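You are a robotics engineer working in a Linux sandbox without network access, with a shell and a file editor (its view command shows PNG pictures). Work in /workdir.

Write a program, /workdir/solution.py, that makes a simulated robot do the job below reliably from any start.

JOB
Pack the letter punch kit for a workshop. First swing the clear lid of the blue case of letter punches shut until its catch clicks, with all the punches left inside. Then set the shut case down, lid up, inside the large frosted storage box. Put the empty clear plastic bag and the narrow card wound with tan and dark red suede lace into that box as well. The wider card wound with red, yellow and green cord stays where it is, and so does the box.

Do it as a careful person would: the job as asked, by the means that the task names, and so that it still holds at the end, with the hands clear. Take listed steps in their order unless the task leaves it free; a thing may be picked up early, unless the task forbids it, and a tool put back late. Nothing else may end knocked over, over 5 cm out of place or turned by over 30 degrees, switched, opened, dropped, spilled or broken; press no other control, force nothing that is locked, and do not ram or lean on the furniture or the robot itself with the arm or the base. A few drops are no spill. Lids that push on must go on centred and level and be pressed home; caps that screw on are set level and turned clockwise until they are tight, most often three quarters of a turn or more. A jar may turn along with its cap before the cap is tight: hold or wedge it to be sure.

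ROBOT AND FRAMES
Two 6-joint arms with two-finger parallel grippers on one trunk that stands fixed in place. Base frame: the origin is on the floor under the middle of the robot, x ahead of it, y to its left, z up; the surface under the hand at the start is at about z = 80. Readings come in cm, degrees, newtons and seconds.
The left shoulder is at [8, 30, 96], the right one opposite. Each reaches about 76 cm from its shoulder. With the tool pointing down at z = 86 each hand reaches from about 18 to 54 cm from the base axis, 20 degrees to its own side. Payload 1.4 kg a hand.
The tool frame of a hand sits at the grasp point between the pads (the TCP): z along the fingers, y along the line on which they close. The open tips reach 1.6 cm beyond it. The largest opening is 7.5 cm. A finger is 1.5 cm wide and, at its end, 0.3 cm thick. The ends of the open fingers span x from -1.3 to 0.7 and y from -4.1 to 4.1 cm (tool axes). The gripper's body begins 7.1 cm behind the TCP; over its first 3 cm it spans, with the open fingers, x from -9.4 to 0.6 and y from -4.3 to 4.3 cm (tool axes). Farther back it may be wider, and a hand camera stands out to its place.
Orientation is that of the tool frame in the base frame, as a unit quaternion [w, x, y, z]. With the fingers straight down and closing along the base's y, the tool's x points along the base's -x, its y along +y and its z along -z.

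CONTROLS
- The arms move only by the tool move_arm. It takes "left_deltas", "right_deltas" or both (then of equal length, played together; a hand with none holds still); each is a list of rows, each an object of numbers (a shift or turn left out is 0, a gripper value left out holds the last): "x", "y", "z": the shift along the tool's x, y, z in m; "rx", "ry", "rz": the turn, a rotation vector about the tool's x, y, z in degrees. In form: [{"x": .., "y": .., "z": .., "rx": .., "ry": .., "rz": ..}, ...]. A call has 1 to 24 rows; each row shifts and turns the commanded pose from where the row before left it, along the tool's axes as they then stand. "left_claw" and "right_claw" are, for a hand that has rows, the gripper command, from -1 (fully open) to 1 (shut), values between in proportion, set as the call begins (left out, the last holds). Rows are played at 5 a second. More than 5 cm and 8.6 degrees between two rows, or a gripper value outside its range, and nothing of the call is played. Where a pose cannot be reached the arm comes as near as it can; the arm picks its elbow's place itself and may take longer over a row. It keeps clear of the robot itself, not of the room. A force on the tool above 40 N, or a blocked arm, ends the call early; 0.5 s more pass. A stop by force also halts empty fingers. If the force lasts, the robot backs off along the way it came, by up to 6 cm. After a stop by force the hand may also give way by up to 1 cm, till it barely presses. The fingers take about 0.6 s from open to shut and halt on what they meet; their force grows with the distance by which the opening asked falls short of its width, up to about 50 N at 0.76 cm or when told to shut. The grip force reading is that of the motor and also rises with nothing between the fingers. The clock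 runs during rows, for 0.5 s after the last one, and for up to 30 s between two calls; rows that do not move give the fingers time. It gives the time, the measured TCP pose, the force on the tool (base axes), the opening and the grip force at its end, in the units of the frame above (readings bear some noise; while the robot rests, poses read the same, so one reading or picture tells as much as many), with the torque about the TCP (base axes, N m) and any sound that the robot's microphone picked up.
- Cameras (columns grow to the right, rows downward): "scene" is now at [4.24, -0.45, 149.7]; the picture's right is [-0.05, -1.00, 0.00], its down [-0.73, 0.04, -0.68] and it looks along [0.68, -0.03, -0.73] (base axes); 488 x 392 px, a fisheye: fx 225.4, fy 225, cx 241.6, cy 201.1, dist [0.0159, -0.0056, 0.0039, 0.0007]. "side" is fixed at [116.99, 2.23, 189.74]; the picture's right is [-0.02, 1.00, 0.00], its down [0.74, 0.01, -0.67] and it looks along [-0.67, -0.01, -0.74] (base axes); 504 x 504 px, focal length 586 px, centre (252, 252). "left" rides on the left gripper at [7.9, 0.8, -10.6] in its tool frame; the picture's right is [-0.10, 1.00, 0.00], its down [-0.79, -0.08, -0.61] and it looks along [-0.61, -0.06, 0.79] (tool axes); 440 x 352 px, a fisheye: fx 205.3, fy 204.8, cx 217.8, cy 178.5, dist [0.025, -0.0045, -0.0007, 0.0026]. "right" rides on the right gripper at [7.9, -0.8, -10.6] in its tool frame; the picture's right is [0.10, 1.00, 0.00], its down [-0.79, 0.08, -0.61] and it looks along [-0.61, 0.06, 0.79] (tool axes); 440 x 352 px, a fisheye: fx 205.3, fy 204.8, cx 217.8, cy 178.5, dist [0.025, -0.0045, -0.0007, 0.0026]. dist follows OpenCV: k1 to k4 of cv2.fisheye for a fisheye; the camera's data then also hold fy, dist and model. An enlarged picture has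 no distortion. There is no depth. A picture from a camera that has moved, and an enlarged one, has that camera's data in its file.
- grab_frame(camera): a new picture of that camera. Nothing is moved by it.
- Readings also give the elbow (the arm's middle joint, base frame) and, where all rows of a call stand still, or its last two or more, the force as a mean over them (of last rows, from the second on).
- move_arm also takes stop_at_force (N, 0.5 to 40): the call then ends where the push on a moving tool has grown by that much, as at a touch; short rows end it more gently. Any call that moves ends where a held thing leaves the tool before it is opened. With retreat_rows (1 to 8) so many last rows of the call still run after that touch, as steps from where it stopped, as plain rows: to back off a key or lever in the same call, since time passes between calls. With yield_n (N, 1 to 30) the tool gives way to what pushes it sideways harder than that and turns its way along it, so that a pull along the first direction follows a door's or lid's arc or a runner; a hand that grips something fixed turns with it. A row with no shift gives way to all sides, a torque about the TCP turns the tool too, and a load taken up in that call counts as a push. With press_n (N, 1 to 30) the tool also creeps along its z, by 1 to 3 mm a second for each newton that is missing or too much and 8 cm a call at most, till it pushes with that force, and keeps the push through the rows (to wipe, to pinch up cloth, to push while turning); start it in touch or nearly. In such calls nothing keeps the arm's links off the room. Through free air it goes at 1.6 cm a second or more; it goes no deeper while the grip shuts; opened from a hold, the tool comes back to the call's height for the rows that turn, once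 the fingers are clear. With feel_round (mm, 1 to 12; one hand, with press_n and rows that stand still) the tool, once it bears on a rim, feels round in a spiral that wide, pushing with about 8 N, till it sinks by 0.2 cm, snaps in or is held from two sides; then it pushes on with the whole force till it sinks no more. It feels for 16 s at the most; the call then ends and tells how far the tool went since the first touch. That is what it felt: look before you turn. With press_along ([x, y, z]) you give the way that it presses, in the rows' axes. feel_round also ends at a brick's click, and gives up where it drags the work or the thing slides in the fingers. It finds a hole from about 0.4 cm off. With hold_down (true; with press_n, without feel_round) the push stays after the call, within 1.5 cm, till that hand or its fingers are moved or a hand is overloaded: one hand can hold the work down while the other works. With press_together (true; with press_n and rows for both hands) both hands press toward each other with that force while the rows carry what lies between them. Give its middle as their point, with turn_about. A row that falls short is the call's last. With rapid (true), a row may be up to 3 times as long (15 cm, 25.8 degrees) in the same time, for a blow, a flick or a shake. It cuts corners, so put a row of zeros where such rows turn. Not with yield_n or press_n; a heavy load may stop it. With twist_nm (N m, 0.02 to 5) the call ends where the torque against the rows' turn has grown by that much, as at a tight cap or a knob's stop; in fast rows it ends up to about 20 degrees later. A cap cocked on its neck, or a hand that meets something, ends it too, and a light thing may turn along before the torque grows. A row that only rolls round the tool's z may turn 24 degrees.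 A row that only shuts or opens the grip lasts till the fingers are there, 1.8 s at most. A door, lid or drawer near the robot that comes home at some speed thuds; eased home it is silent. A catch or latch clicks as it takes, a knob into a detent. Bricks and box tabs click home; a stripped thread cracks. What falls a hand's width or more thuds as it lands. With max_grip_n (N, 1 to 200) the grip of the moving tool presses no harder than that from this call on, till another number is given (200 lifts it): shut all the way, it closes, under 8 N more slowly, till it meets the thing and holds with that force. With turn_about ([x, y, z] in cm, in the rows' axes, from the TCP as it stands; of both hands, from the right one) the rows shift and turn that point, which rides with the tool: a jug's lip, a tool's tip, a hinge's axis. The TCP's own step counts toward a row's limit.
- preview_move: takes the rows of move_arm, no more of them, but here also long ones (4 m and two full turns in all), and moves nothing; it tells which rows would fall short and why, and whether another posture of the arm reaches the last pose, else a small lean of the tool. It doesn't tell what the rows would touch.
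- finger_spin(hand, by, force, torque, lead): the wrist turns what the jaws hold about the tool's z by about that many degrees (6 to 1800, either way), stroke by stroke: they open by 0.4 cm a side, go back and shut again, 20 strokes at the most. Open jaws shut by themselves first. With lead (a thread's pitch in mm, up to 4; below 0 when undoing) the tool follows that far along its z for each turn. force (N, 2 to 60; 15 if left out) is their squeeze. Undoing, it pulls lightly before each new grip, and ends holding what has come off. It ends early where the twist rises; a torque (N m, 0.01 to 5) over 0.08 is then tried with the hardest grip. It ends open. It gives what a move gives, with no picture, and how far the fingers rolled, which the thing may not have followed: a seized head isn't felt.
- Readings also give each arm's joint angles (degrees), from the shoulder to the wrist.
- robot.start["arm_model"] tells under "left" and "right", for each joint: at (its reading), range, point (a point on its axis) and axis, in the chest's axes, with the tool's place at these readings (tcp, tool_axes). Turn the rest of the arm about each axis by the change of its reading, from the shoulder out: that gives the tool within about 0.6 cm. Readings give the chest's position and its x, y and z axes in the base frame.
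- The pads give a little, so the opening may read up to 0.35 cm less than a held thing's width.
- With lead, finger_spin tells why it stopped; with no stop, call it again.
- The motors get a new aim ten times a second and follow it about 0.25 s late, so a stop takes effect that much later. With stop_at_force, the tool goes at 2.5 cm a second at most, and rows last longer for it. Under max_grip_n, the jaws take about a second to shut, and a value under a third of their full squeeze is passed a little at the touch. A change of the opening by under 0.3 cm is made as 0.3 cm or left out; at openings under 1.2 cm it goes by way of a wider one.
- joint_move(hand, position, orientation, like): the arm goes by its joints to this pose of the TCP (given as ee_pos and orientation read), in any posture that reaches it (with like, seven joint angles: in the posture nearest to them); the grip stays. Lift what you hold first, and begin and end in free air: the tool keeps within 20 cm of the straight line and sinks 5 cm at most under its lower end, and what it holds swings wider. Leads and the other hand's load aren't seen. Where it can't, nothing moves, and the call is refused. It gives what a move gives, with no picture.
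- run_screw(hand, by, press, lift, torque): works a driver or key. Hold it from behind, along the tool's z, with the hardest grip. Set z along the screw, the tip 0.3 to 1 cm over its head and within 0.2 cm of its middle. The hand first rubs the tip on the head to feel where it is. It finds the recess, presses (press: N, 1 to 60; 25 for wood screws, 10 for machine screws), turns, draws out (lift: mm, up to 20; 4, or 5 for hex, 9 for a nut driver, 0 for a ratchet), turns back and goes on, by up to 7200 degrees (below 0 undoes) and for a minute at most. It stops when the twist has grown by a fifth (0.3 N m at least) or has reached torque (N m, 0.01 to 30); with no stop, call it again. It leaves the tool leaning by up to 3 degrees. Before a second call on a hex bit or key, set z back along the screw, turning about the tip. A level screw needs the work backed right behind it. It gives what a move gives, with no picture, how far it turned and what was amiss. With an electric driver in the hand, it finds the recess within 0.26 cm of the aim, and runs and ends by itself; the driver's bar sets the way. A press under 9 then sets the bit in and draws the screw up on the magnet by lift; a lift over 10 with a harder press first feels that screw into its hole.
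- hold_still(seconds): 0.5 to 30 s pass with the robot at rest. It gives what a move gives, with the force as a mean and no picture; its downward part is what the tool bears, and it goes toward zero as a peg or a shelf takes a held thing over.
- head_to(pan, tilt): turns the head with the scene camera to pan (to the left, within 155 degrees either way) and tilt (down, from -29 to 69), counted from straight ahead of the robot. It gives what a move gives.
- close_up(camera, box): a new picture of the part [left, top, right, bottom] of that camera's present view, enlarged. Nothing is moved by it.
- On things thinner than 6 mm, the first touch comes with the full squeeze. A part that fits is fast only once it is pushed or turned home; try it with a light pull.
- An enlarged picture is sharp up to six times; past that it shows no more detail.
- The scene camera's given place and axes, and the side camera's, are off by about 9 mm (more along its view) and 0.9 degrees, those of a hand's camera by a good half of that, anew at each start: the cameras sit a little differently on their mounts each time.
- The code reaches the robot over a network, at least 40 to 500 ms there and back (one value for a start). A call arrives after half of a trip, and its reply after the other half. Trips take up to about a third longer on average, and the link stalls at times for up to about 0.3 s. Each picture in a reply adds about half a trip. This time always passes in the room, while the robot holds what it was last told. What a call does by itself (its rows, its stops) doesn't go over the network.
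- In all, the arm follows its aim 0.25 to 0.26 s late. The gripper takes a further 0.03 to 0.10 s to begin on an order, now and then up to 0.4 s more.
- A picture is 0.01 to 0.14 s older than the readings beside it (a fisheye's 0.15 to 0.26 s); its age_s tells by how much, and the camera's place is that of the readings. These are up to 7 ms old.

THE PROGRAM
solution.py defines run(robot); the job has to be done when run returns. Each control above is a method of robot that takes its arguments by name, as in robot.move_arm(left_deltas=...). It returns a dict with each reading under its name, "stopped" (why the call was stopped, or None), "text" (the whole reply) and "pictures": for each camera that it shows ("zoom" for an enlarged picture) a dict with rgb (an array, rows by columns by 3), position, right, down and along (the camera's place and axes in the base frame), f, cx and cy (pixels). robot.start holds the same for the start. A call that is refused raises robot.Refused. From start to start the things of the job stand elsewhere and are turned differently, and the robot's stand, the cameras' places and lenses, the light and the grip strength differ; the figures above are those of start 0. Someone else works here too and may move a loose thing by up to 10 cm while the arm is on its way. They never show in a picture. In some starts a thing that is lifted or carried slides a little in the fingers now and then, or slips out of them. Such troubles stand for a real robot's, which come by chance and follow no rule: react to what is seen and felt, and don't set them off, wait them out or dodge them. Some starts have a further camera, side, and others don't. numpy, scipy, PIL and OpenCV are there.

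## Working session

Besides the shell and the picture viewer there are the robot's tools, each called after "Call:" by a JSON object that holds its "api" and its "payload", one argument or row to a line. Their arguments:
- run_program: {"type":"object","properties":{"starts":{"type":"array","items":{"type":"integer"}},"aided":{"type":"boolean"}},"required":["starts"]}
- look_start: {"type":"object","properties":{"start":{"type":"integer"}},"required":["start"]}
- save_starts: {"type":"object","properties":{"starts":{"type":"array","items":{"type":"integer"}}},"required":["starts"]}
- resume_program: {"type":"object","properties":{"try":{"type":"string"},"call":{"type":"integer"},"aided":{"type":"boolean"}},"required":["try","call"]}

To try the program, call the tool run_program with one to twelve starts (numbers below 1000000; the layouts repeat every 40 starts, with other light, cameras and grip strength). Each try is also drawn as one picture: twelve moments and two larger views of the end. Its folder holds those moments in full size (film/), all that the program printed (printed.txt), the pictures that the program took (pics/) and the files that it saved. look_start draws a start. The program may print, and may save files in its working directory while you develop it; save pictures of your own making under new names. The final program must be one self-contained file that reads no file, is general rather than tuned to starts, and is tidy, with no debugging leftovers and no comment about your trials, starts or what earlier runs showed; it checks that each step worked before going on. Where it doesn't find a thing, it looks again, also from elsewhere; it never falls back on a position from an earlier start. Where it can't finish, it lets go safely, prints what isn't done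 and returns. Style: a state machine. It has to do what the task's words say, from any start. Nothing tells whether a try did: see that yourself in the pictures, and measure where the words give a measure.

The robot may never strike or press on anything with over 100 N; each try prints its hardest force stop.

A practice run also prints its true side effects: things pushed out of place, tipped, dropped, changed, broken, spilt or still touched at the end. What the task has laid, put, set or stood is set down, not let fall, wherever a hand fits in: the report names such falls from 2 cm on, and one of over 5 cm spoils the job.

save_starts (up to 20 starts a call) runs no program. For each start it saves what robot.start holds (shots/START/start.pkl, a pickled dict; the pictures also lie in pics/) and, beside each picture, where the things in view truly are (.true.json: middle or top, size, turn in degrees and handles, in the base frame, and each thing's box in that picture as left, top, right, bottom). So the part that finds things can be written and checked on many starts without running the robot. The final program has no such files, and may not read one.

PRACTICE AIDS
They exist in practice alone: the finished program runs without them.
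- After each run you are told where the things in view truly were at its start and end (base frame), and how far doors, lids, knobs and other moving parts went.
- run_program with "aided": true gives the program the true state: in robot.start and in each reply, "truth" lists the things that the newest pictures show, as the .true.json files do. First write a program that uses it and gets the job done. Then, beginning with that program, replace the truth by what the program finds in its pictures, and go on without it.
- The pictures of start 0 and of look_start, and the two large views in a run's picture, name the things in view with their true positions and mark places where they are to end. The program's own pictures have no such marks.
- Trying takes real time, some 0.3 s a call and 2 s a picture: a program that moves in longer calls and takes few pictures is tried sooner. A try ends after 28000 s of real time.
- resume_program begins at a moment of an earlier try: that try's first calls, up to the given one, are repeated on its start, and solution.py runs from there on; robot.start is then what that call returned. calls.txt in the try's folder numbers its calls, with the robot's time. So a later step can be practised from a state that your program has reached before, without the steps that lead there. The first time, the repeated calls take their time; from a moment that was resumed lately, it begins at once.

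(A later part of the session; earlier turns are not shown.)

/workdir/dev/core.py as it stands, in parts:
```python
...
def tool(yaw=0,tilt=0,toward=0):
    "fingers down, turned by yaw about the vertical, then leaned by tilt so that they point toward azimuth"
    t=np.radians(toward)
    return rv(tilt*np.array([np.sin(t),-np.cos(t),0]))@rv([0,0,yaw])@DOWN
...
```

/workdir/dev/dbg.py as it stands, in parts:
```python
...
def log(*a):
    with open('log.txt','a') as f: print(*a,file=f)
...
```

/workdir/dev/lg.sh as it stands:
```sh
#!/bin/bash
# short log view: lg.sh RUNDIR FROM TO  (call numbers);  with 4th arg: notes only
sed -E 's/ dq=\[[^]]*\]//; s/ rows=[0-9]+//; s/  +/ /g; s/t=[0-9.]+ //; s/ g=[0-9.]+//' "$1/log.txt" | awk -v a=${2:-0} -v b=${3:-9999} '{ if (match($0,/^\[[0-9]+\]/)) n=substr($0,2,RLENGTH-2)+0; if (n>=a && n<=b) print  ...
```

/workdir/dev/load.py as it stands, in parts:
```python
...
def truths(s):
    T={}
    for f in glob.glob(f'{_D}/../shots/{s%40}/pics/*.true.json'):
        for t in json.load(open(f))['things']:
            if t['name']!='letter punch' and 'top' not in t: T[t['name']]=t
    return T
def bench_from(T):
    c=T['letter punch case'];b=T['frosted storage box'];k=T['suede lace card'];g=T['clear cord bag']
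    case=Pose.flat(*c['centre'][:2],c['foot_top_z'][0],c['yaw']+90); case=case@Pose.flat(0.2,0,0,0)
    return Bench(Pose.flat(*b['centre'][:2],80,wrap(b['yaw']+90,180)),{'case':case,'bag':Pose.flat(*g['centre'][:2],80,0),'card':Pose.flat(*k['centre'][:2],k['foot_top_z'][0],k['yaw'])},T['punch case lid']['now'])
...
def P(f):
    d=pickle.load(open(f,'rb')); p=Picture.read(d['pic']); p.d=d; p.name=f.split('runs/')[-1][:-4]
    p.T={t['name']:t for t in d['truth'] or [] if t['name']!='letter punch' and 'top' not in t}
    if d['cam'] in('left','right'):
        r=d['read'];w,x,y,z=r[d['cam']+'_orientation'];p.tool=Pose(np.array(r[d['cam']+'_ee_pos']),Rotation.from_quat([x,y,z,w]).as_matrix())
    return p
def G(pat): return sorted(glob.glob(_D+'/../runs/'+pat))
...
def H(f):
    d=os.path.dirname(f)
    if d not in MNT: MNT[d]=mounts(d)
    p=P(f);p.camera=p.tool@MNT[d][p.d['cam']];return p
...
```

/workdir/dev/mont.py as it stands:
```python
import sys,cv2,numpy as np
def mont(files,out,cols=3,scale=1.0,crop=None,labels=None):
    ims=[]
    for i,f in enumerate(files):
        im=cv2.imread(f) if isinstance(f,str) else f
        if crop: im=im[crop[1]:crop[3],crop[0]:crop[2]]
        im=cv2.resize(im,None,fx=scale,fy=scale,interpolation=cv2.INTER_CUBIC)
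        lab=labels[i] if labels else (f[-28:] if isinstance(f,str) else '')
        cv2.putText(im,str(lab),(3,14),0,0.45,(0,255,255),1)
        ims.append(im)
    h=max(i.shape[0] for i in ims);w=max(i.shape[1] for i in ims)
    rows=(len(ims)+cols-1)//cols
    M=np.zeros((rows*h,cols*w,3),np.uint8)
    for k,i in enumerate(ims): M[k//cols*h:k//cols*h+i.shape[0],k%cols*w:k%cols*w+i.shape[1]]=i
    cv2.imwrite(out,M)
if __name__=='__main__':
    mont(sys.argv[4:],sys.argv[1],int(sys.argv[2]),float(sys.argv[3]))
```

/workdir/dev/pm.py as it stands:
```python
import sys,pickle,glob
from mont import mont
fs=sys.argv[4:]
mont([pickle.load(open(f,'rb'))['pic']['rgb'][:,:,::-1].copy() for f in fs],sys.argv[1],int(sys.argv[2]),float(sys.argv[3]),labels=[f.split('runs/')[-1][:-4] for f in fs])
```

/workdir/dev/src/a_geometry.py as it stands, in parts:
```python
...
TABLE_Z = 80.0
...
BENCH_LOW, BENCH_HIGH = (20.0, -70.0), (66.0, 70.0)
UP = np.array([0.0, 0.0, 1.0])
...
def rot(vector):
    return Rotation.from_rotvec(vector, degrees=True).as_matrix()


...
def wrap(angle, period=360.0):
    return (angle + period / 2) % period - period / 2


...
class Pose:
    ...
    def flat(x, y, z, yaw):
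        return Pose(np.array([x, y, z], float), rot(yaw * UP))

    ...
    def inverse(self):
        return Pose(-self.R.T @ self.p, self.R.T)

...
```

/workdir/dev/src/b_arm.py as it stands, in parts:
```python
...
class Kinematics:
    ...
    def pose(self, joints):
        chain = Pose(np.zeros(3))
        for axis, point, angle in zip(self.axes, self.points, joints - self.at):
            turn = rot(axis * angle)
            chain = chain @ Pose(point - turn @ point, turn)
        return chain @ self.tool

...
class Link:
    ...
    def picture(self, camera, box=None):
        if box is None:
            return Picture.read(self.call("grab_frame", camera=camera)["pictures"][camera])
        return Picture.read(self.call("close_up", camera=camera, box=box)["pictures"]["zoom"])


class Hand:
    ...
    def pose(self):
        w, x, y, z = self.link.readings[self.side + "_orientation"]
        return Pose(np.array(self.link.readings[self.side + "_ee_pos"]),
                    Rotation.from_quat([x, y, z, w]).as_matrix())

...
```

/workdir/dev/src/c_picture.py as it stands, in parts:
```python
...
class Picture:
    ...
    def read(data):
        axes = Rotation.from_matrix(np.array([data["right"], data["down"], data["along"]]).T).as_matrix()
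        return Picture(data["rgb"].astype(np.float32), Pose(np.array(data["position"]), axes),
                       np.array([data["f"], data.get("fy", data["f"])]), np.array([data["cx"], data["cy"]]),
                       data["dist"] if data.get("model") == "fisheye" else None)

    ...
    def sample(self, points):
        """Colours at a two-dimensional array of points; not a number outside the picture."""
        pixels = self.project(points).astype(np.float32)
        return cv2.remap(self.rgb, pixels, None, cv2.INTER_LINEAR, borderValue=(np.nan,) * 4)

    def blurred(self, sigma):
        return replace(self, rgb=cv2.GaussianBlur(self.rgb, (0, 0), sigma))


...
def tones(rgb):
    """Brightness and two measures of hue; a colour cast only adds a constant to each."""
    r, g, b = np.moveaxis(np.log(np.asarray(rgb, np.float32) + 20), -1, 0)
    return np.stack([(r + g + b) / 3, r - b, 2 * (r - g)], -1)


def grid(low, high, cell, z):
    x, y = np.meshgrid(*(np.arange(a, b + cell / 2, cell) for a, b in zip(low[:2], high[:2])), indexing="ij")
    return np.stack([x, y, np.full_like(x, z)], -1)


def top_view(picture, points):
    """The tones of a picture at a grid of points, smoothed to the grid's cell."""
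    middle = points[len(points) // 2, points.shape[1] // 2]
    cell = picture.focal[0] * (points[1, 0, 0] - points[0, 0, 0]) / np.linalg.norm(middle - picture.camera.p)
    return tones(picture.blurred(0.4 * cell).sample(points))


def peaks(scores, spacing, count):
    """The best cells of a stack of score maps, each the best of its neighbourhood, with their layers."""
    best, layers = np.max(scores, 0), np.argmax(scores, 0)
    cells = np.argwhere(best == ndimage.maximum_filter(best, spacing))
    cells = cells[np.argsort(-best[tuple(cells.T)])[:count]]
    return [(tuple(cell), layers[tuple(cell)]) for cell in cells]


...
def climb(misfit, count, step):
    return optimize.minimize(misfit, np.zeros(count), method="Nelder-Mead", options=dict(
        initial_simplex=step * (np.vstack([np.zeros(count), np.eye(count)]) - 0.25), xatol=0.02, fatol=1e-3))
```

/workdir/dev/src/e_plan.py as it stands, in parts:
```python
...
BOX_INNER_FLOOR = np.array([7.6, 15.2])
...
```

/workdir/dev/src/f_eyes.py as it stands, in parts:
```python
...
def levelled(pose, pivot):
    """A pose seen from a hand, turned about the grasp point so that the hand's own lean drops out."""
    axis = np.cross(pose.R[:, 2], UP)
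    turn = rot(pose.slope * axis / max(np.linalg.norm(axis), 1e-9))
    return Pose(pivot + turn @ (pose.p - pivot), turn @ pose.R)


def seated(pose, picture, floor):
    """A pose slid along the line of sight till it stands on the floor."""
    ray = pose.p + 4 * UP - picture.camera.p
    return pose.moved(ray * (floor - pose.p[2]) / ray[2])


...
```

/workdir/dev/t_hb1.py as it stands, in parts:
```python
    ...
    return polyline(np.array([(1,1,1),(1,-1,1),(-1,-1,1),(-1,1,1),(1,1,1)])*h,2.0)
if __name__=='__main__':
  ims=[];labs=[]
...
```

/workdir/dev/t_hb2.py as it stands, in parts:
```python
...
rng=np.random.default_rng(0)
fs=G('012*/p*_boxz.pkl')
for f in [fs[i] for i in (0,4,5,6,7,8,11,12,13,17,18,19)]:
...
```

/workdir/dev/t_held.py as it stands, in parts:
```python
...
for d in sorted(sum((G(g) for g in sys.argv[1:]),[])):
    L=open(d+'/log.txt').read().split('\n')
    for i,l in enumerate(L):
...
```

```bash
cd /workdir/dev; cat > t_hb3.py <<'E'
from load import *
import sys
class BO:
    RIM = np.array([8.7, 16.35, 10.25])
    BOTTOM = np.array([8.02, 15.55, 0.15])
    def __init__(self, picture, near, width):
        self.width = width
        blur = 0.25 * width * picture.focal[0] / np.linalg.norm(near - picture.camera.p)
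        self.picture = replace(picture, rgb=tones(picture.rgb)).blurred(max(blur, 0.6))
        count=int(np.ceil(5/width**2)) if width>0.6 else 20
        self.count=count
        pts=[];out=[];walls=[]
        for loop,up in ((self.BOTTOM,1),(self.RIM,-1)):
            for across,along,spans in ((0,1,3),(1,0,2)):
                for side in (1,-1):
                    place=np.ones((count*spans,3));place[:,across]=side;place[:,along]=np.linspace(-1,1,count*spans)*(1-2/self.BOTTOM[along])
                    pts.append(loop*place);out.append(np.tile(side*np.eye(3)[across],(count*spans,1)));walls.append(up*(self.RIM-self.BOTTOM)*place)
        self.points=np.vstack(pts);self.outward=np.vstack(out);self.walls=np.vstack(walls)
    def scores(self,places,R):
        points=places[:,None]+self.points@R.T; outward=self.outward@R.T;wall=self.walls@R.T
        inner, middle, outer = (self.picture.sample(points + k * self.width * outward) for k in (-1, 0, 1))
        darker, paler, _ = np.moveaxis(inner - outer, -1, 0)
        rb,rp,_=np.moveaxis((inner + outer) / 2 - middle,-1,0)
        faint = np.exp(-(darker / 0.4) ** 2 - (paler / FP) ** 2)
        def mean(v): return np.nan_to_num(v*faint).reshape(len(places),-1,self.count).mean(-1)
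        ridge=mean(np.tanh((rp+K*rb-Q*np.abs(paler))/T1)); step=mean(np.tanh((paler+K*darker)/T2)); 
        if S:
            ray = points - self.picture.camera.p
            wall_side = (wall * outward).sum(-1) - wall[:, 2] * (ray * outward).sum(-1) / ray[..., 2]
            signed=mean(np.tanh(darker/0.04)*np.clip(wall_side / (1.5 * self.width), -1, 1))
        else: signed=0
        return (ridge+A*np.abs(step)+B*np.abs(mean(np.tanh(darker/T3)))+S*signed).mean(-1)
    def search(self, low, high, turns, count=1):
        points = grid(low, high, self.width, TABLE_Z)
        scores = [self.scores(points.reshape(-1, 3), R).reshape(points.shape[:2]) for R in turns]
        return [Pose(points[cell], turns[turn]) for cell, turn in peaks(scores, 5, count)]
    def refine(self, pose, tilts):
        ray = pose.p + 3 * UP - self.picture.camera.p
        def moved(change):
            turn = np.r_[change[4:] if tilts else (0, 0), change[3]]
            return pose.moved(np.r_[change[:2], 0] + 1.5 * change[2] * ray / ray[2], 4 * turn)
        def misfit(change):
            m=moved(change)
            return 0.005 * (change[2:] ** 2).sum() - self.scores(m.p[None], m.R)[0]
        fit = climb(misfit, 6 if tilts else 4, 0.6)
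        return -float(fit.fun), moved(fit.x)
K,T1,T2,T3,A,B,S,Q,FP=0.2,0.03,0.06,0.1,0.5,0.25,0,0,0.25
for a in sys.argv[2:]: exec(a)
def fit(p,guess,tilts):
    leans=(-4,0,4) if tilts else (0,)
    turns=[rot([a,b,c])@guess.R for a in leans for b in leans for c in np.arange(-7.5,8,2.5)]
    out=[]
    for st in BO(p,guess.p,0.8).search(guess.p-4.5,guess.p+4.5,turns,3):
        for w in (0.7,0.45): s,st=BO(p,guess.p,w).refine(st,tilts)
        out.append((s,st))
    return sorted(out,key=lambda x:-x[0])
def tbox(f):
    t=truths(int(f.split('start')[-1].split('/')[0]))['frosted storage box'];return Pose.flat(*t['centre'][:2],80,wrap(t['yaw']+90,180))
import re
def surveys():
    out=[(glob.glob(d+'/p010_*')[0],glob.glob(d+'/p015_*')[0]) for d in G('010_*')+G('009_*')]
    for d in G('011_*')+G('012_*'):
        ns=[int(m) for m in re.findall(r'^\[(\d+)\] pic scene (?!\[)',open(d+'/log.txt').read(),re.M)]
        if 'start13' in d: ns=ns[:3]
        if d.endswith(('start1','start3','start10')): ns=ns[:2]
        out+=[(f'{d}/p{n:03d}_scene.pkl',f'{d}/p{n+1:03d}_scene.pkl') for n in ns]
    return out
if __name__=='__main__':
  rng=np.random.default_rng(0)
  if 'h' in sys.argv[1]:
   fs=G('012*/p*_boxz.pkl')
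   for f in [fs[i] for i in (0,4,5,6,7,8,11,12,13,17,18,19)]:
    p=H(f);box=tbox(f);t=time.time()
    res=[fit(p,box.moved(np.r_[rng.uniform(-2,2,2),0],rng.uniform(-2,2)*UP),True) for _ in range(3)]
    line=''
    for r in res:
        s,q=r[0];d=box.inverse()@levelled(q,p.tool.p)
        line+=' | %.2f %s %.1f'%(s,d.p.round(1),d.yaw)
    print(p.name[4:18],'%.1fs'%((time.time()-t)/3),line)
  if 's' in sys.argv[1]:
   for f,z in surveys():
    box=tbox(f);p=P(f);z=P(z)
    line=''
    if 'g' in sys.argv[1]:
      o=BO(p,np.array([42,0,85]),1.2)
      c=o.search(BENCH_LOW,BENCH_HIGH,[rot(y*UP) for y in range(-90,90,5)],3)
      line=str([(round(float(o.scores(q.p[None],q.R)[0]),2),round(float(np.linalg.norm(q.p-box.p)))) for q in c])
    r=fit(z,box,False);s,q=r[0];d=box.inverse()@seated(q,z,80)
    w=max(fit(z,box.moved(box.R@sh),False)[0][0] for sh in ([9,0,0],[-9,0,0],[0,10,0],[0,-10,0]))
    print(p.name[:16],line,'%.2f'%s,d.p[:2].round(1),'%.1f'%d.yaw,'z %.1f'%q.p[2],'2nd',[round(s2,2) for s2,q2 in r if np.linalg.norm(q2.p-q.p)>1.5][:1],'wrong %.2f'%w)
E
python3 t_hb3.py h & python3 t_hb3.py sg > /tmp/sg.txt; wait; cat /tmp/sg.txt
```

```text
start10/p033_r 0.5s  | 0.70 [ 0.4 -0.3 -0.1] 0.2 | 0.69 [ 0.6 -0.1 -0.1] 0.2 | 0.66 [ 0.7  0.5 -0. ] 0.3
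start11/p033_r 0.5s  | 0.85 [0.3 0.4 0.5] 2.1 | 0.84 [0.2 0.6 0.4] 2.0 | 0.85 [0.2 0.4 0.4] 2.1
start11/p077_r 0.6s  | 0.58 [-0.1  0.1  0.3] 2.2 | 0.58 [-0.  -0.2  0.3] 1.7 | 0.50 [ 0.3 -5.   0.3] 1.6
start11/p154_r 0.6s  | 0.61 [ 0.2 -0.   0.5] 2.0 | 0.60 [ 0.1 -0.8  0.5] 1.6 | 0.60 [-0.1 -0.6  0.4] 1.8
start13/p033_r 0.5s  | 0.63 [ 0.3 -0.6  0. ] -1.5 | 0.64 [0.4 0.3 0. ] -1.6 | 0.62 [ 0.7 -1.5  0.5] -2.0
start13/p115_r 0.6s  | 0.53 [-0.3 -5.   0.5] -0.3 | 0.61 [-0.3 -2.   0.2] -0.3 | 0.60 [-0.2 -1.5  0.3] -0.1
start14/p111_r 0.6s  | 0.60 [0.6 2.7 0.2] -0.9 | 0.60 [0.4 2.6 0.2] -0.7 | 0.60 [0.4 2.6 0.2] -0.7
start14/p197_r 0.6s  | 0.65 [0.4 0.2 0.4] 0.1 | 0.62 [-0.1  2.1  0.1] 0.2 | 0.66 [0.1 0.8 0.3] 0.1
start3/p032_ri 0.6s  | 0.78 [ 0.3 -1.4  0.6] -6.6 | 0.54 [1.  1.9 0.9] -7.1 | 0.70 [ 0.  -2.4  0.6] -6.8
start6/p033_ri 0.6s  | 0.73 [ 0.5 -1.3  0.4] -1.8 | 0.74 [ 0.6 -0.6  0.4] -1.8 | 0.74 [ 0.6 -1.   0.4] -1.8
start6/p075_ri 0.7s  | 0.62 [-0.1 -1.1  0.2] -1.9 | 0.62 [ 0.2 -1.7  0.3] -1.7 | 0.62 [ 0.2 -1.5  0.3] -1.8
start6/p148_ri 0.6s  | 0.54 [ 0.2 -1.8  0.3] -1.9 | 0.57 [-0.1 -0.8  0.2] -1.8 | 0.55 [-0.  -1.1  0.2] -1.8
010_start1/p010_ [(0.49, 0), (0.44, 5), (0.41, 8)] 0.98 [-0.7  0.6] 0.5 z 80.8 2nd [0.59] wrong 0.55
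010_start10/p010 [(0.53, 2), (0.48, 4), (0.41, 6)] 0.91 [ 1.2 -0.3] 0.1 z 81.0 2nd [0.6] wrong 0.50
010_start11/p010 [(0.67, 1), (0.46, 9), (0.45, 5)] 0.99 [ 0.9 -0.3] 0.4 z 81.0 2nd [0.47] wrong 0.57
010_start13/p010 [(0.68, 2), (0.45, 12), (0.45, 35)] 1.00 [0.3 0.7] 0.5 z 81.2 2nd [0.63] wrong 0.61
010_start14/p010 [(0.61, 1), (0.45, 6), (0.43, 10)] 1.11 [-0.8  1.7] -1.3 z 80.7 2nd [0.62] wrong 0.64
010_start2/p010_ [(0.56, 1), (0.41, 16), (0.4, 32)] 0.69 [ 1.2 -0.9] 0.9 z 80.0 2nd [0.54] wrong 0.54
010_start21/p010 [(0.56, 2), (0.43, 12), (0.43, 5)] 0.93 [ 1.7 -1.1] -0.3 z 82.4 2nd [0.52] wrong 0.56
010_start22/p010 [(0.47, 3), (0.39, 13), (0.39, 91)] 0.83 [1.9 1.6] -0.2 z 80.8 2nd [0.63] wrong 0.59
010_start23/p010 [(0.7, 1), (0.52, 11), (0.46, 6)] 1.14 [ 0.3 -0.3] 1.4 z 82.4 2nd [0.7] wrong 0.69
010_start3/p010_ [(0.57, 4), (0.39, 10), (0.39, 3)] 0.80 [0.9 3.1] -0.4 z 79.3 2nd [0.58] wrong 0.48
010_start4/p010_ [(0.51, 2), (0.44, 9), (0.4, 5)] 1.17 [0.4 1.7] -0.5 z 80.0 2nd [0.79] wrong 1.17
010_start6/p010_ [(0.69, 1), (0.5, 5), (0.46, 7)] 1.02 [-0.1 -1. ] 0.0 z 81.7 2nd [0.28] wrong 0.57
009_start0/p010_ [(0.59, 0), (0.48, 14), (0.45, 7)] 1.01 [-0.2 -0.3] -0.2 z 82.0 2nd [0.59] wrong 0.57
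011_start0/p010_ [(0.59, 0), (0.49, 14), (0.46, 7)] 0.99 [-0.2 -0.4] -0.3 z 82.1 2nd [0.59] wrong 0.56
011_start0/p025_ [(0.61, 0), (0.47, 7), (0.46, 7)] 1.00 [-0.2 -0.3] -0.3 z 82.1 2nd [0.6] wrong 0.62
011_start0/p067_ [(0.53, 14), (0.52, 0), (0.48, 10)] 0.96 [-0.3 -0.4] -0.4 z 82.2 2nd [0.57] wrong 0.96
011_start0/p101_ [(0.53, 14), (0.51, 0), (0.51, 10)] 0.95 [-0.3 -0.4] -0.4 z 82.3 2nd [0.58] wrong 0.54
011_start0/p111_ [(0.52, 0), (0.52, 14), (0.49, 10)] 0.96 [-0.3 -0.4] -0.4 z 82.3 2nd [0.59] wrong 0.53
011_start0/p121_ [(0.53, 14), (0.52, 0), (0.51, 10)] 0.96 [-0.3 -0.4] -0.5 z 82.3 2nd [0.58] wrong 0.57
011_start0/p131_ [(0.52, 14), (0.51, 0), (0.51, 10)] 0.95 [-0.3 -0.4] -0.5 z 82.3 2nd [0.57] wrong 0.54
012_start1/p010_ [(0.48, 0), (0.43, 5), (0.41, 8)] 0.98 [-0.7  0.6] 0.5 z 80.8 2nd [0.58] wrong 0.56
012_start1/p028_ [(0.48, 0), (0.43, 5), (0.41, 10)] 0.98 [-0.7  0.6] 0.6 z 80.8 2nd [0.58] wrong 0.56
012_start10/p010 [(0.53, 2), (0.47, 4), (0.41, 6)] 0.90 [ 1.2 -0.3] -0.1 z 80.8 2nd [0.6] wrong 0.50
012_start10/p025 [(0.54, 2), (0.48, 4), (0.41, 6)] 0.91 [ 1.2 -0.3] 0.0 z 80.7 2nd [0.6] wrong 0.50
012_start11/p010 [(0.67, 1), (0.45, 9), (0.45, 8)] 1.02 [ 0.9 -0.2] 0.4 z 80.9 2nd [0.63] wrong 0.59
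012_start11/p025 [(0.63, 1), (0.47, 9), (0.46, 4)] 0.99 [ 0.9 -0.2] 0.3 z 81.1 2nd [0.61] wrong 0.59
012_start11/p069 [(0.5, 1), (0.47, 24), (0.46, 7)] 0.85 [ 1.  -0.2] -0.5 z 80.9 2nd [0.49] wrong 0.51
012_start11/p107 [(0.46, 1), (0.46, 7), (0.45, 24)] 0.81 [ 1.  -0.2] -0.3 z 81.0 2nd [0.49] wrong 0.49
012_start11/p146 [(0.45, 1), (0.44, 7), (0.44, 24)] 0.81 [ 1.  -0.2] -0.2 z 81.0 2nd [0.48] wrong 0.50
012_start11/p193 [(0.48, 5), (0.45, 1), (0.42, 22)] 0.79 [ 1.1 -0.2] -0.2 z 81.0 2nd [0.46] wrong 0.53
012_start13/p010 [(0.66, 2), (0.46, 3), (0.46, 12)] 0.99 [0.3 0.7] 0.5 z 81.1 2nd [0.63] wrong 0.58
012_start13/p025 [(0.67, 2), (0.46, 3), (0.46, 10)] 1.00 [0.3 0.7] 0.5 z 81.2 2nd [0.63] wrong 0.62
012_start13/p072 [(0.56, 2), (0.52, 12), (0.46, 9)] 0.90 [0.2 0.7] 0.4 z 81.1 2nd [0.5] wrong 0.57
012_start14/p010 [(0.61, 1), (0.46, 6), (0.44, 10)] 1.11 [-0.8  1.7] -1.2 z 80.8 2nd [0.61] wrong 0.64
012_start14/p025 [(0.6, 2), (0.45, 6), (0.44, 10)] 1.10 [-0.8  1.7] -1.1 z 80.8 2nd [0.61] wrong 0.59
012_start14/p064 [(0.6, 2), (0.46, 10), (0.44, 6)] 1.11 [-0.8  1.7] -1.2 z 80.8 2nd [0.61] wrong 0.63
012_start14/p103 [(0.6, 1), (0.45, 6), (0.45, 10)] 1.11 [-0.8  1.7] -1.2 z 80.8 2nd [0.61] wrong 0.58
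012_start14/p150 [(0.52, 1), (0.46, 10), (0.4, 6)] 1.14 [-0.8  1.8] -1.3 z 81.0 2nd [0.74] wrong 0.64
012_start14/p189 [(0.52, 2), (0.46, 10), (0.41, 6)] 1.13 [-0.8  1.8] -1.4 z 80.9 2nd [0.74] wrong 0.59
012_start14/p226 [(0.54, 1), (0.42, 6), (0.42, 17)] 1.09 [-0.8  1.8] -1.5 z 80.9 2nd [0.72] wrong 0.58
012_start21/p010 [(0.57, 2), (0.44, 5), (0.44, 29)] 0.94 [ 1.7 -1.1] -0.3 z 82.4 2nd [0.42] wrong 0.57
012_start21/p025 [(0.56, 2), (0.45, 5), (0.44, 26)] 0.94 [ 1.7 -1.1] -0.3 z 82.4 2nd [0.52] wrong 0.58
012_start3/p010_ [(0.56, 4), (0.39, 3), (0.39, 29)] 0.78 [0.9 3.1] -0.6 z 79.3 2nd [0.58] wrong 0.50
012_start3/p025_ [(0.55, 4), (0.39, 7), (0.38, 9)] 0.78 [0.9 3.1] -0.5 z 79.3 2nd [0.56] wrong 0.51
012_start6/p010_ [(0.68, 1), (0.49, 5), (0.46, 7)] 1.01 [-0.1 -1. ] 0.2 z 81.7 2nd [0.25] wrong 0.56
012_start6/p025_ [(0.7, 1), (0.46, 4), (0.45, 7)] 1.02 [-0.1 -1. ] 0.2 z 81.7 2nd [0.26] wrong 0.55
012_start6/p067_ [(0.61, 0), (0.44, 6), (0.44, 4)] 0.84 [-0.2 -1. ] -0.4 z 81.7 2nd [0.46] wrong 0.51
012_start6/p105_ [(0.55, 2), (0.44, 6), (0.42, 10)] 0.76 [-0.2 -1. ] -0.2 z 81.8 2nd [0.54] wrong 0.49
012_start6/p140_ [(0.55, 2), (0.41, 19), (0.41, 15)] 0.77 [-0.1 -1. ] -0.1 z 81.8 2nd [0.47] wrong 0.47
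012_start6/p183_ [(0.47, 2), (0.42, 6), (0.41, 20)] 0.74 [-0.2 -1. ] -0.2 z 81.8 2nd [0.39] wrong 0.52
```

```bash
cd /workdir; dev/lg.sh runs/012_start13 104 130 | cut -c1-260 | head -50; grep -n "out of reach" runs/012_start13/log.txt | head -3 | cut -c1-600; echo; dev/lg.sh runs/012_start14 222 240 n; python3 - <<'E'
import pickle
s=pickle.load(open('/workdir/shots/0/start.pkl','rb'));m=s['arm_model']['right']
print(m['at'],m['range'])
E
```

```text
[104] pic left TRUTH clear cord bag [[31.6, 18.2, 81.4], 84.9]
 > hand bag 0.59 <30.40 19.18 80.00 y0.0>
== SURVEY
[105] left p=[29.82, 27.49, 98.98] lag=[ 0.04 -0.12 -0.02] [ 0. 0.2 -0.2] w=3.97 
[106] left p=[3.88, 53.6, 98.9] lag=[-0.03 -0.29 -0.1 ] [-0. 0.2 -0.2] w=3.97 
[107] pic scene 
[108] pic scene [240, 164, 368, 243]
 > box 0.51 <37.15 -18.96 81.08 y-0.3>
[109] pic scene [246, 168, 323, 241]
 > case 0.26 <41.39 -14.93 80.00 y154.3> 0.84 <38.05 -13.17 80.00 y1.4> 0.86 <37.74 -12.88 80.64 y1.7 t[ 0.4 -1.4]>
[110] pic scene [74, 202, 133, 264]
 > card 0.70 <28.50 49.75 80.00 y159.4>
 > bag 0.84 <31.13 19.92 80.00 y0.0>
== PLAN
[111] right p=[3.77, -53.91, 98.99] lag=[-0.14 0.02 -0.01] [0.2 0.3 0.2] w=7.51 
== SIGHT_BOX
[112] right p=[29.02, -23.09, 98.91] lag=[ 0.09 -0.15 -0.09] [0.1 0.1 0.2] w=7.51 
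[113] right p=[33.61, -20.15, 98.54] lag=[-4.13 0.03 -0.22] [ 9.9 14.6 29.5] w=7.51 ['right hand out of reach, approached as far as the arm can: row 12 (row 12: joint 4 a
[114] pic right 
[115] pic right [100, 0, 340, 200]
== APPROACH bag right src [31.1 19.9 80. ] 0 tgt [ 37.7 -28.2 80.3] 180 box tilt 30
[116] right p=[22.59, -2.78, 102.05] lag=[-14.04 -3.59 4.73] [ 9. 15.1 28.8] w=7.51 
[117] right p=[9.03, 11.12, 105.8] lag=[-22.1 -8.8 9.8] [ 8.6 15. 28.7] w=7.51 
[118] pic right 
 > hand bag 0.06 <27.71 29.09 80.00 y0.0>
== SURVEY
[119] right p=[9.81, -9.21, 105.82] lag=[-19.28 14.97 6.82] [28.4 5.3 83.9] w=7.51 ['right hand out of reach, approached as far as the arm can: row 7 (row 7: joint 4 at i
[120] right p=[34.38, -33.81, 89.91] lag=[30.47 20.12 -9.09] [28.3 3.5 85.3] w=7.45 
[121] pic scene TRUTH punch case lid [[38.5, -18.7, 85.1], -0.0] letter punch case [[38.3, -18.8, 81.8], -94.0, 0] frosted storage box [[38.0, -25.3, 85.2], -96.0, 0]
[122] pic scene [240, 164, 368, 243]
 > box 0.42 <37.72 -24.04 81.00 y-6.2>
[123] pic scene [261, 163, 335, 238] TRUTH punch case lid [[38.5, -18.8, 85.1], -0.0]
 > case 0.31 <37.06 -22.92 80.00 y63.5> 0.85 <39.12 -18.31 80.00 y-4.6> 0.88 <38.74 -17.88 80.75 y-3.9 t[ 0.6 -1.1]>
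[124] pic scene [74, 202, 133, 264] TRUTH punch guide [[73.5, -54.5, 83.6], -0.0] stamping jig [[73.0, -54.5, 82.1], -90.0, 0]
 > card 0.70 <28.51 49.73 80.00 y159.3>
 > bag 0.85 <31.20 19.95 80.00 y0.0>
== PLAN
[125] right p=[34.39, -33.83, 89.91] lag=[30.48 20.1 -9.09] [28.3 3.6 85.2] w=7.48 
== SIGHT_BOX
[126] right p=[11.91, -8.71, 105.11] lag=[-17.9 17.7 6.12] [28.7 5.6 83.9] w=7.51 
[127] right p=[11.73, -0.97, 107.21] lag=[-26.45 24.31 8.45] [28.2 6.1 83.9] w=7.51 
[128] pic right TRUTH punch case lid [[38.7, -18.7, 85.1], -0.0] letter punch case [[38.5, -18.8, 81.8], -93.0, 0] frosted storage box [[38.2, -25.3, 85.2], -95.0, 0]
[129] pic right [100, 0, 340, 200]
== APPROACH bag right src [31.2 19.9 80. ] 0 tgt [ 37.3 -33.2 80.3] 174 box tilt 30
[130] right p=[9.67, -0.26, 108.22] lag=[-29.06 1.5 10.89] [10.2 5.1 0.1] w=7.51 ["right hand out of reach, approached as far as the arm can: row 3 (row 3: the arm would 
168:[113] t=205.1 right rows=18 p=[33.61, -20.15, 98.54] lag=[-4.13  0.03 -0.22] [ 9.9 14.6 29.5] dq=[ -2.5  -6.8   8.5  -6.7  -8.7 -37.2] F=[-2.7, -3.3, -1.9] w=7.51 g=0.1  ['right hand out of reach, approached as far as the arm can: row 12 (row 12: joint 4 at its end (1 is at the shoulder); short by 0.5 cm and 4.0 degrees)']
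177:[119] t=214.5 right rows=18 p=[9.81, -9.21, 105.82] lag=[-19.28  14.97   6.82] [28.4  5.3 83.9] dq=[ 51.5 -11.7  -4.    9.7 -25.8 -32.7] F=[-0.2, 1.7, 0.9] w=7.51 g=0.0  ['right hand out of reach, approached as far as the arm can: row 7 (row 7: joint 4 at its end (1 is at the shoulder); short by 2.6 cm and 3.0 degrees)']
195:[130] t=235.2 right rows=16 p=[9.67, -0.26, 108.22] lag=[-29.06   1.5   10.89] [10.2  5.1  0.1] dq=[ 37.5 -36.1  23.3   9.8  -2.2  38.6] F=[2.6, -4.6, -4.1] w=7.51 g=0.0  ["right hand out of reach, approached as far as the arm can: row 3 (row 3: the arm would meet the robot's body; short by 1.4 cm and 5.0 degrees)"]

[223] TRUTH clear cord bag [[43.8, -28.4, 82.2], 86.0]
 > hand bag 0.41 <42.18 -27.33 80.30 y0.0>
== SURVEY
 > box 0.51 <37.84 -18.14 80.87 y27.6>
 > case 0.40 <34.58 -13.85 80.00 y9.1> 0.85 <36.24 -14.94 80.00 y-152.2> 0.71 <36.24 -14.66 80.46 y-152.4 t[-0.7 1. ]>
 > card 0.68 <35.16 56.24 80.00 y103.1>
 > bag 0.60 <60.74 -64.35 80.00 y0.0>
== PLAN
== GIVE_UP
[-0.21, 26.54, 0.0, 93.24, 59.56, 89.71, -0.14] [[-148.0, 173.0], [-88.0, 118.0], [0.0, 0.0], [2.0, 175.0], [-88.0, 88.0], [2.0, 178.0], [-118.0, 118.0]]
```

```bash
cd /workdir/dev; python3 pm.py view/a.png 4 0.9 ../runs/012_start6/p{068,141,184}_scene.pkl ../runs/012_start11/p{108,147,194}_scene.pkl ../runs/012_start14/p{190,227}_scene.pkl; cd ..; for s in 6 11 13 14; do dev/lg.sh runs/012_start$s 60 300 n | grep -E "cord bag|bag " | cut -c1-150 | sed -E 's/.*(clear cord bag [^a-z]*).*/\1/'; echo; done
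```

```text
 > bag 0.80 <42.13 13.36 80.00 y0.0>
== APPROACH bag right src [42.1 13.4 80. ] 0 tgt [ 43.6 -38.5 80.3] -31 box tilt 30
 > hand bag 0.58 <42.08 15.18 80.00 y0.0>
 > hand bag 0.71 <42.38 14.77 80.00 y0.0>
clear cord bag [[46.1, -37.4, 98.4], 102.6] 
clear cord bag [[46.2, -37.4, 85.7], 89.6]
clear cord bag [[46.5, -36.7, 82.2], 85.6]
 > hand bag 0.43 <46.43 -36.94 80.30 y0.0>
 > bag 0.57 <64.14 40.18 80.00 y0.0>
 > bag 0.57 <64.13 39.92 80.00 y0.0>
clear cord bag [[46.6, -36.9, 81.2], 83.2] 
clear cord bag [[49.2, -38.3, 81.7], 86.1] 
 > bag 0.57 <64.41 40.43 80.00 y0.0>

 > bag 0.82 <47.63 7.78 80.00 y0.0>
== APPROACH bag right src [47.6 7.8 80. ] 90 tgt [ 43.4 -46.9 80.3] -19 box tilt 30
 > hand bag 0.57 <48.75 9.86 80.00 y0.0>
clear cord bag [[47.2, 8.8, 81.2], 84.6] 
 > hand bag 0.58 <48.48 9.83 80.00 y0.0>
clear cord bag [[43.2, -45.9, 95.7], 98.9] 
clear cord bag [[43.5, -45.0, 84.9], 88.0]
clear cord bag [[43.7, -45.1, 81.4], 83.6]
 > hand bag 0.35 <44.69 -46.63 80.30 y0.0>
 > bag 0.58 <26.49 -36.12 80.00 y0.0>
 > bag 0.56 <68.58 33.77 80.00 y0.0>
clear cord bag [[43.7, -45.2, 81.2], 83.3] 
clear cord bag [[44.8, -45.4, 80.9], 82.8] 
 > bag 0.58 <26.36 -35.73 80.00 y0.0>

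 > bag 0.82 <37.81 29.25 80.00 y0.0>
== APPROACH bag left src [37.8 29.2 80. ] 0 tgt [34. 21. 80.] 165 table tilt 15
 > hand bag 0.75 <36.91 28.17 80.00 y0.0>
 > hand bag 0.75 <37.08 27.83 80.00 y0.0>
clear cord bag [[31.2, 18.6, 99.1], 103.0]
clear cord bag [[31.2, 18.5, 84.1], 88.2]
clear cord bag [[31.6, 18.2, 81.4], 84.9]
 > hand bag 0.59 <30.40 19.18 80.00 y0.0>
 > bag 0.84 <31.13 19.92 80.00 y0.0>
== APPROACH bag right src [31.1 19.9 80. ] 0 tgt [ 37.7 -28.2 80.3] 180 box tilt 30
 > hand bag 0.06 <27.71 29.09 80.00 y0.0>
 > bag 0.85 <31.20 19.95 80.00 y0.0>
== APPROACH bag right src [31.2 19.9 80. ] 0 tgt [ 37.3 -33.2 80.3] 174 box tilt 30
 > hand bag 0.77 <31.46 17.53 80.00 y0.0>
 > hand bag 0.76 <31.51 17.06 80.00 y0.0>
 > hand bag 0.52 <32.29 18.17 80.00 y0.0>
clear cord bag [[31.5, 18.2, 81.4], 84.9] 
 > bag 0.85 <31.06 19.98 80.00 y0.0>
== APPROACH bag right src [31.1 20. 80. ] 0 tgt [ 38.5 -32.8 80.3] 169 box tilt 30
 > hand bag 0.34 <32.92 23.74 80.00 y0.0>
 > hand bag 0.05 <25.83 30.03 80.00 y0.0>

 > bag 0.72 <41.99 29.27 80.00 y0.0>
 > bag 0.79 <41.89 29.23 80.00 y0.0>
 > bag 0.81 <41.82 29.15 80.00 y0.0>
== APPROACH bag left src [41.8 29.1 80. ] 0 tgt [37. 18. 80.] 0 table tilt 15
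 > hand bag 0.66 <43.48 28.27 80.00 y0.0>
 > hand bag 0.52 <45.16 26.51 80.00 y0.0>
 > hand bag 0.43 <44.06 27.73 80.00 y0.0>
 > hand bag 0.46 <46.44 24.82 80.00 y0.0>
 > hand bag 0.39 <43.60 27.90 80.00 y0.0>
clear cord bag [[38.8, 18.4, 98.7], 102.4]
clear cord bag [[39.0, 18.2, 84.5], 88.2]
clear cord bag [[38.0, 18.3, 81.5], 85.0]
 > hand bag 0.63 <38.91 16.89 80.00 y0.0>
 > bag 0.93 <37.58 19.39 80.00 y0.0>
== APPROACH bag right src [37.6 19.4 80. ] 150 tgt [ 42.5 -26.3 80.3] 28 box tilt 30
 > hand bag 0.75 <38.54 20.63 80.00 y0.0>
 > hand bag 0.81 <38.47 20.12 80.00 y0.0>
clear cord bag [[42.8, -26.6, 98.7], 102.5] 
clear cord bag [[43.1, -27.3, 86.2], 89.6] 
clear cord bag [[43.8, -28.4, 82.2], 86.0]
 > hand bag 0.41 <42.18 -27.33 80.30 y0.0>
 > bag 0.60 <60.74 -64.35 80.00 y0.0>
```

View /workdir/dev/view/a.png

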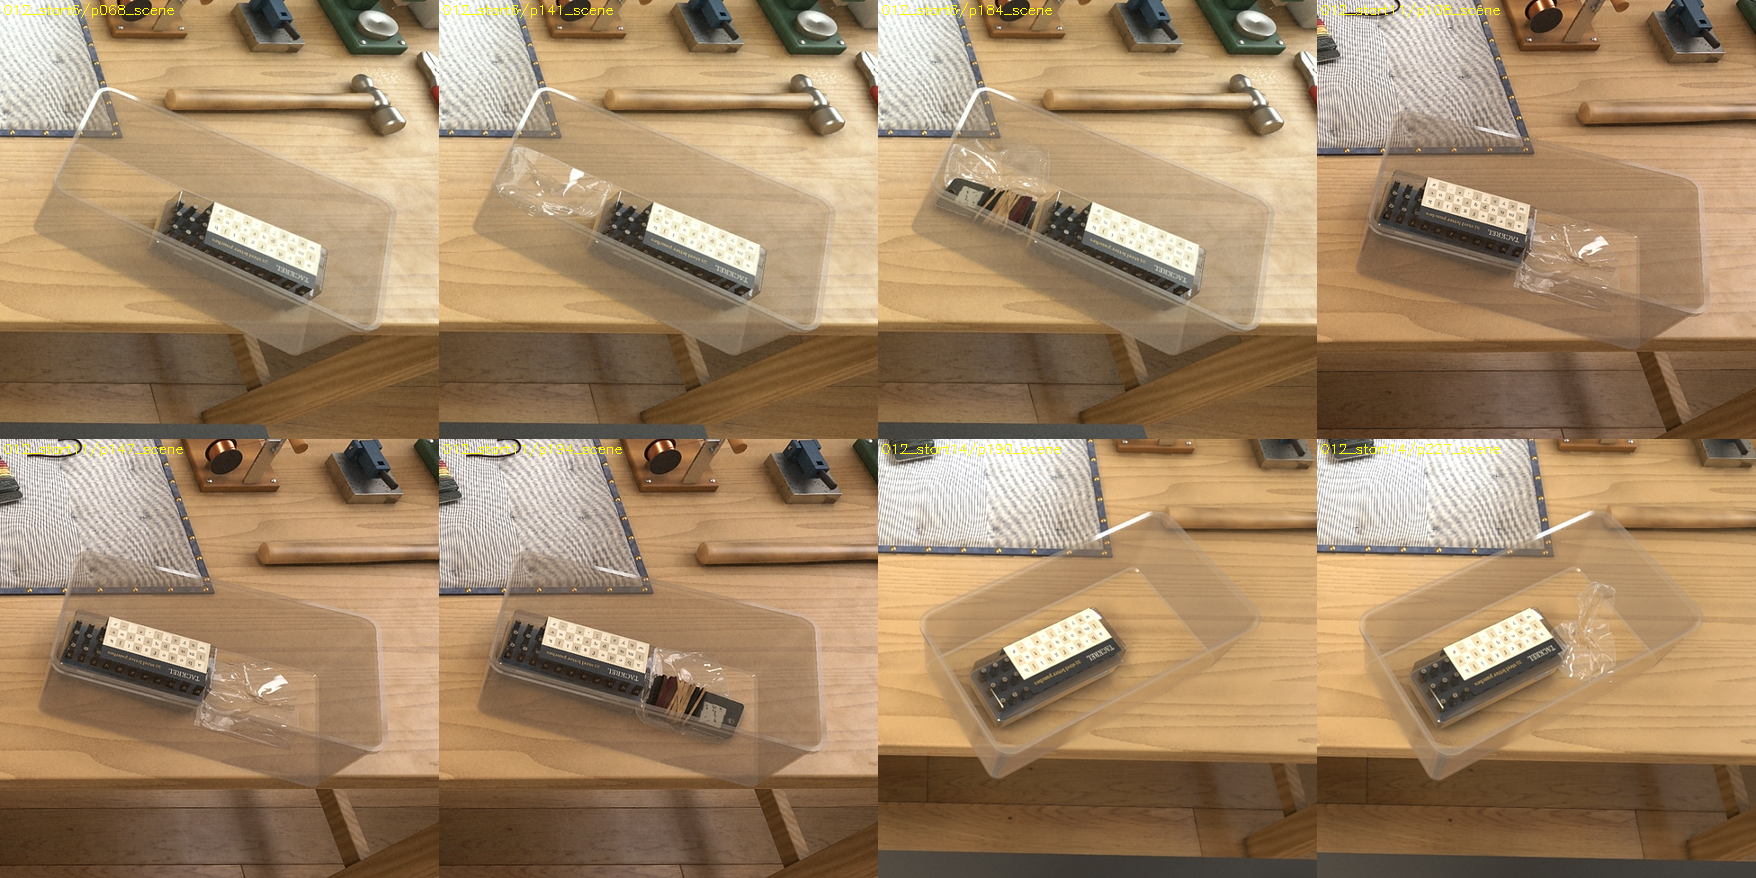

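```bash
cd /workdir/dev
cat > t_bagin.py <<'E'
from load import *
def change(a,b,box):
    points=box(grid(-BOX_INNER_FLOOR,BOX_INNER_FLOOR,0.5,2.0))
    paler=(top_view(a,points)-top_view(b,points))[...,1]
    sc=ndimage.median_filter(np.nan_to_num(paler-np.nanmedian(paler)),9)
    c=np.unravel_index(sc.argmax(),sc.shape)
    return round(float(sc.max()),3),points[c].round(1)
for s,bx,prs in ((6,(38.5,-44.8,-31),((67,105),(105,140),(10,25))),(11,(45.6,-38.2,-19),((69,107),(107,146),(10,25))),(14,(37.8,-18.1,27.6),((189,226),(150,189),(64,103)))):
    for a,b in prs:
        print(s,a,b,change(P(f'../runs/012_start{s}/p{a:03d}_scene.pkl'),P(f'../runs/012_start{s}/p{b:03d}_scene.pkl'),Pose.flat(bx[0],bx[1],80,bx[2])))
E
python3 t_bagin.py; cat t_plan.py
```

```text
6 67 105 (0.198, array([ 50.2, -34. ,  82. ]))
6 105 140 (0.01, array([ 38.5, -36.9,  82. ]))
6 10 25 (0.015, array([ 28.4, -56.5,  82. ]))
11 69 107 (0.145, array([ 46. , -47.5,  82. ]))
11 107 146 (0.011, array([ 57.6, -26.1,  82. ]))
11 10 25 (0.019, array([ 39.7, -32.1,  82. ]))
14 189 226 (0.184, array([ 38.2, -25.5,  82. ]))
14 150 189 (0.005, array([ 35.1, -29.3,  82. ]))
14 64 103 (0.004, array([ 43.9, -21.3,  82. ]))
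from load import *
import sys
for s in map(int,sys.argv[1:]) if sys.argv[1:] else [i for i in range(40) if i!=26]:
    k=Link(FakeRobot(s));H=[Hand(k,'left'),Hand(k,'right')];B=bench_from(truths(s));cx=B.things['case'].p[0]
    B.is_bare=lambda P:np.abs(P[...,0]-cx)<12.5
    pl=Planner(H);o=[];t0=time.time()
    for kind in KINDS:
        for i in range(3):
            t=pl.plan(B,kind)
            if t is None: o.append(f'{kind.name}:NONE {pl.score:.1f}');break
            tp=t.target@t.grasp; tilt=np.degrees(np.arcsin(-(t.grasp.R[2,0])))
            loc=B.box.inverse()(t.target.p)
            o.append(f"{kind.name}:{t.hand.side[0].upper()}{tilt:.0f}"+(f">{'+' if loc[1]>0 else '-'}{'TOP' if loc[2]>2 else ''}" if t.into_box else f"~({t.target.p[0]:.0f},{t.target.p[1]:.0f},{t.target.yaw:.0f})")+f" {pl.score:.1f}")
            B.things[kind.name]=t.target
            if t.into_box: break
    print(s,' | '.join(o),f'{time.time()-t0:.0f}s')
```

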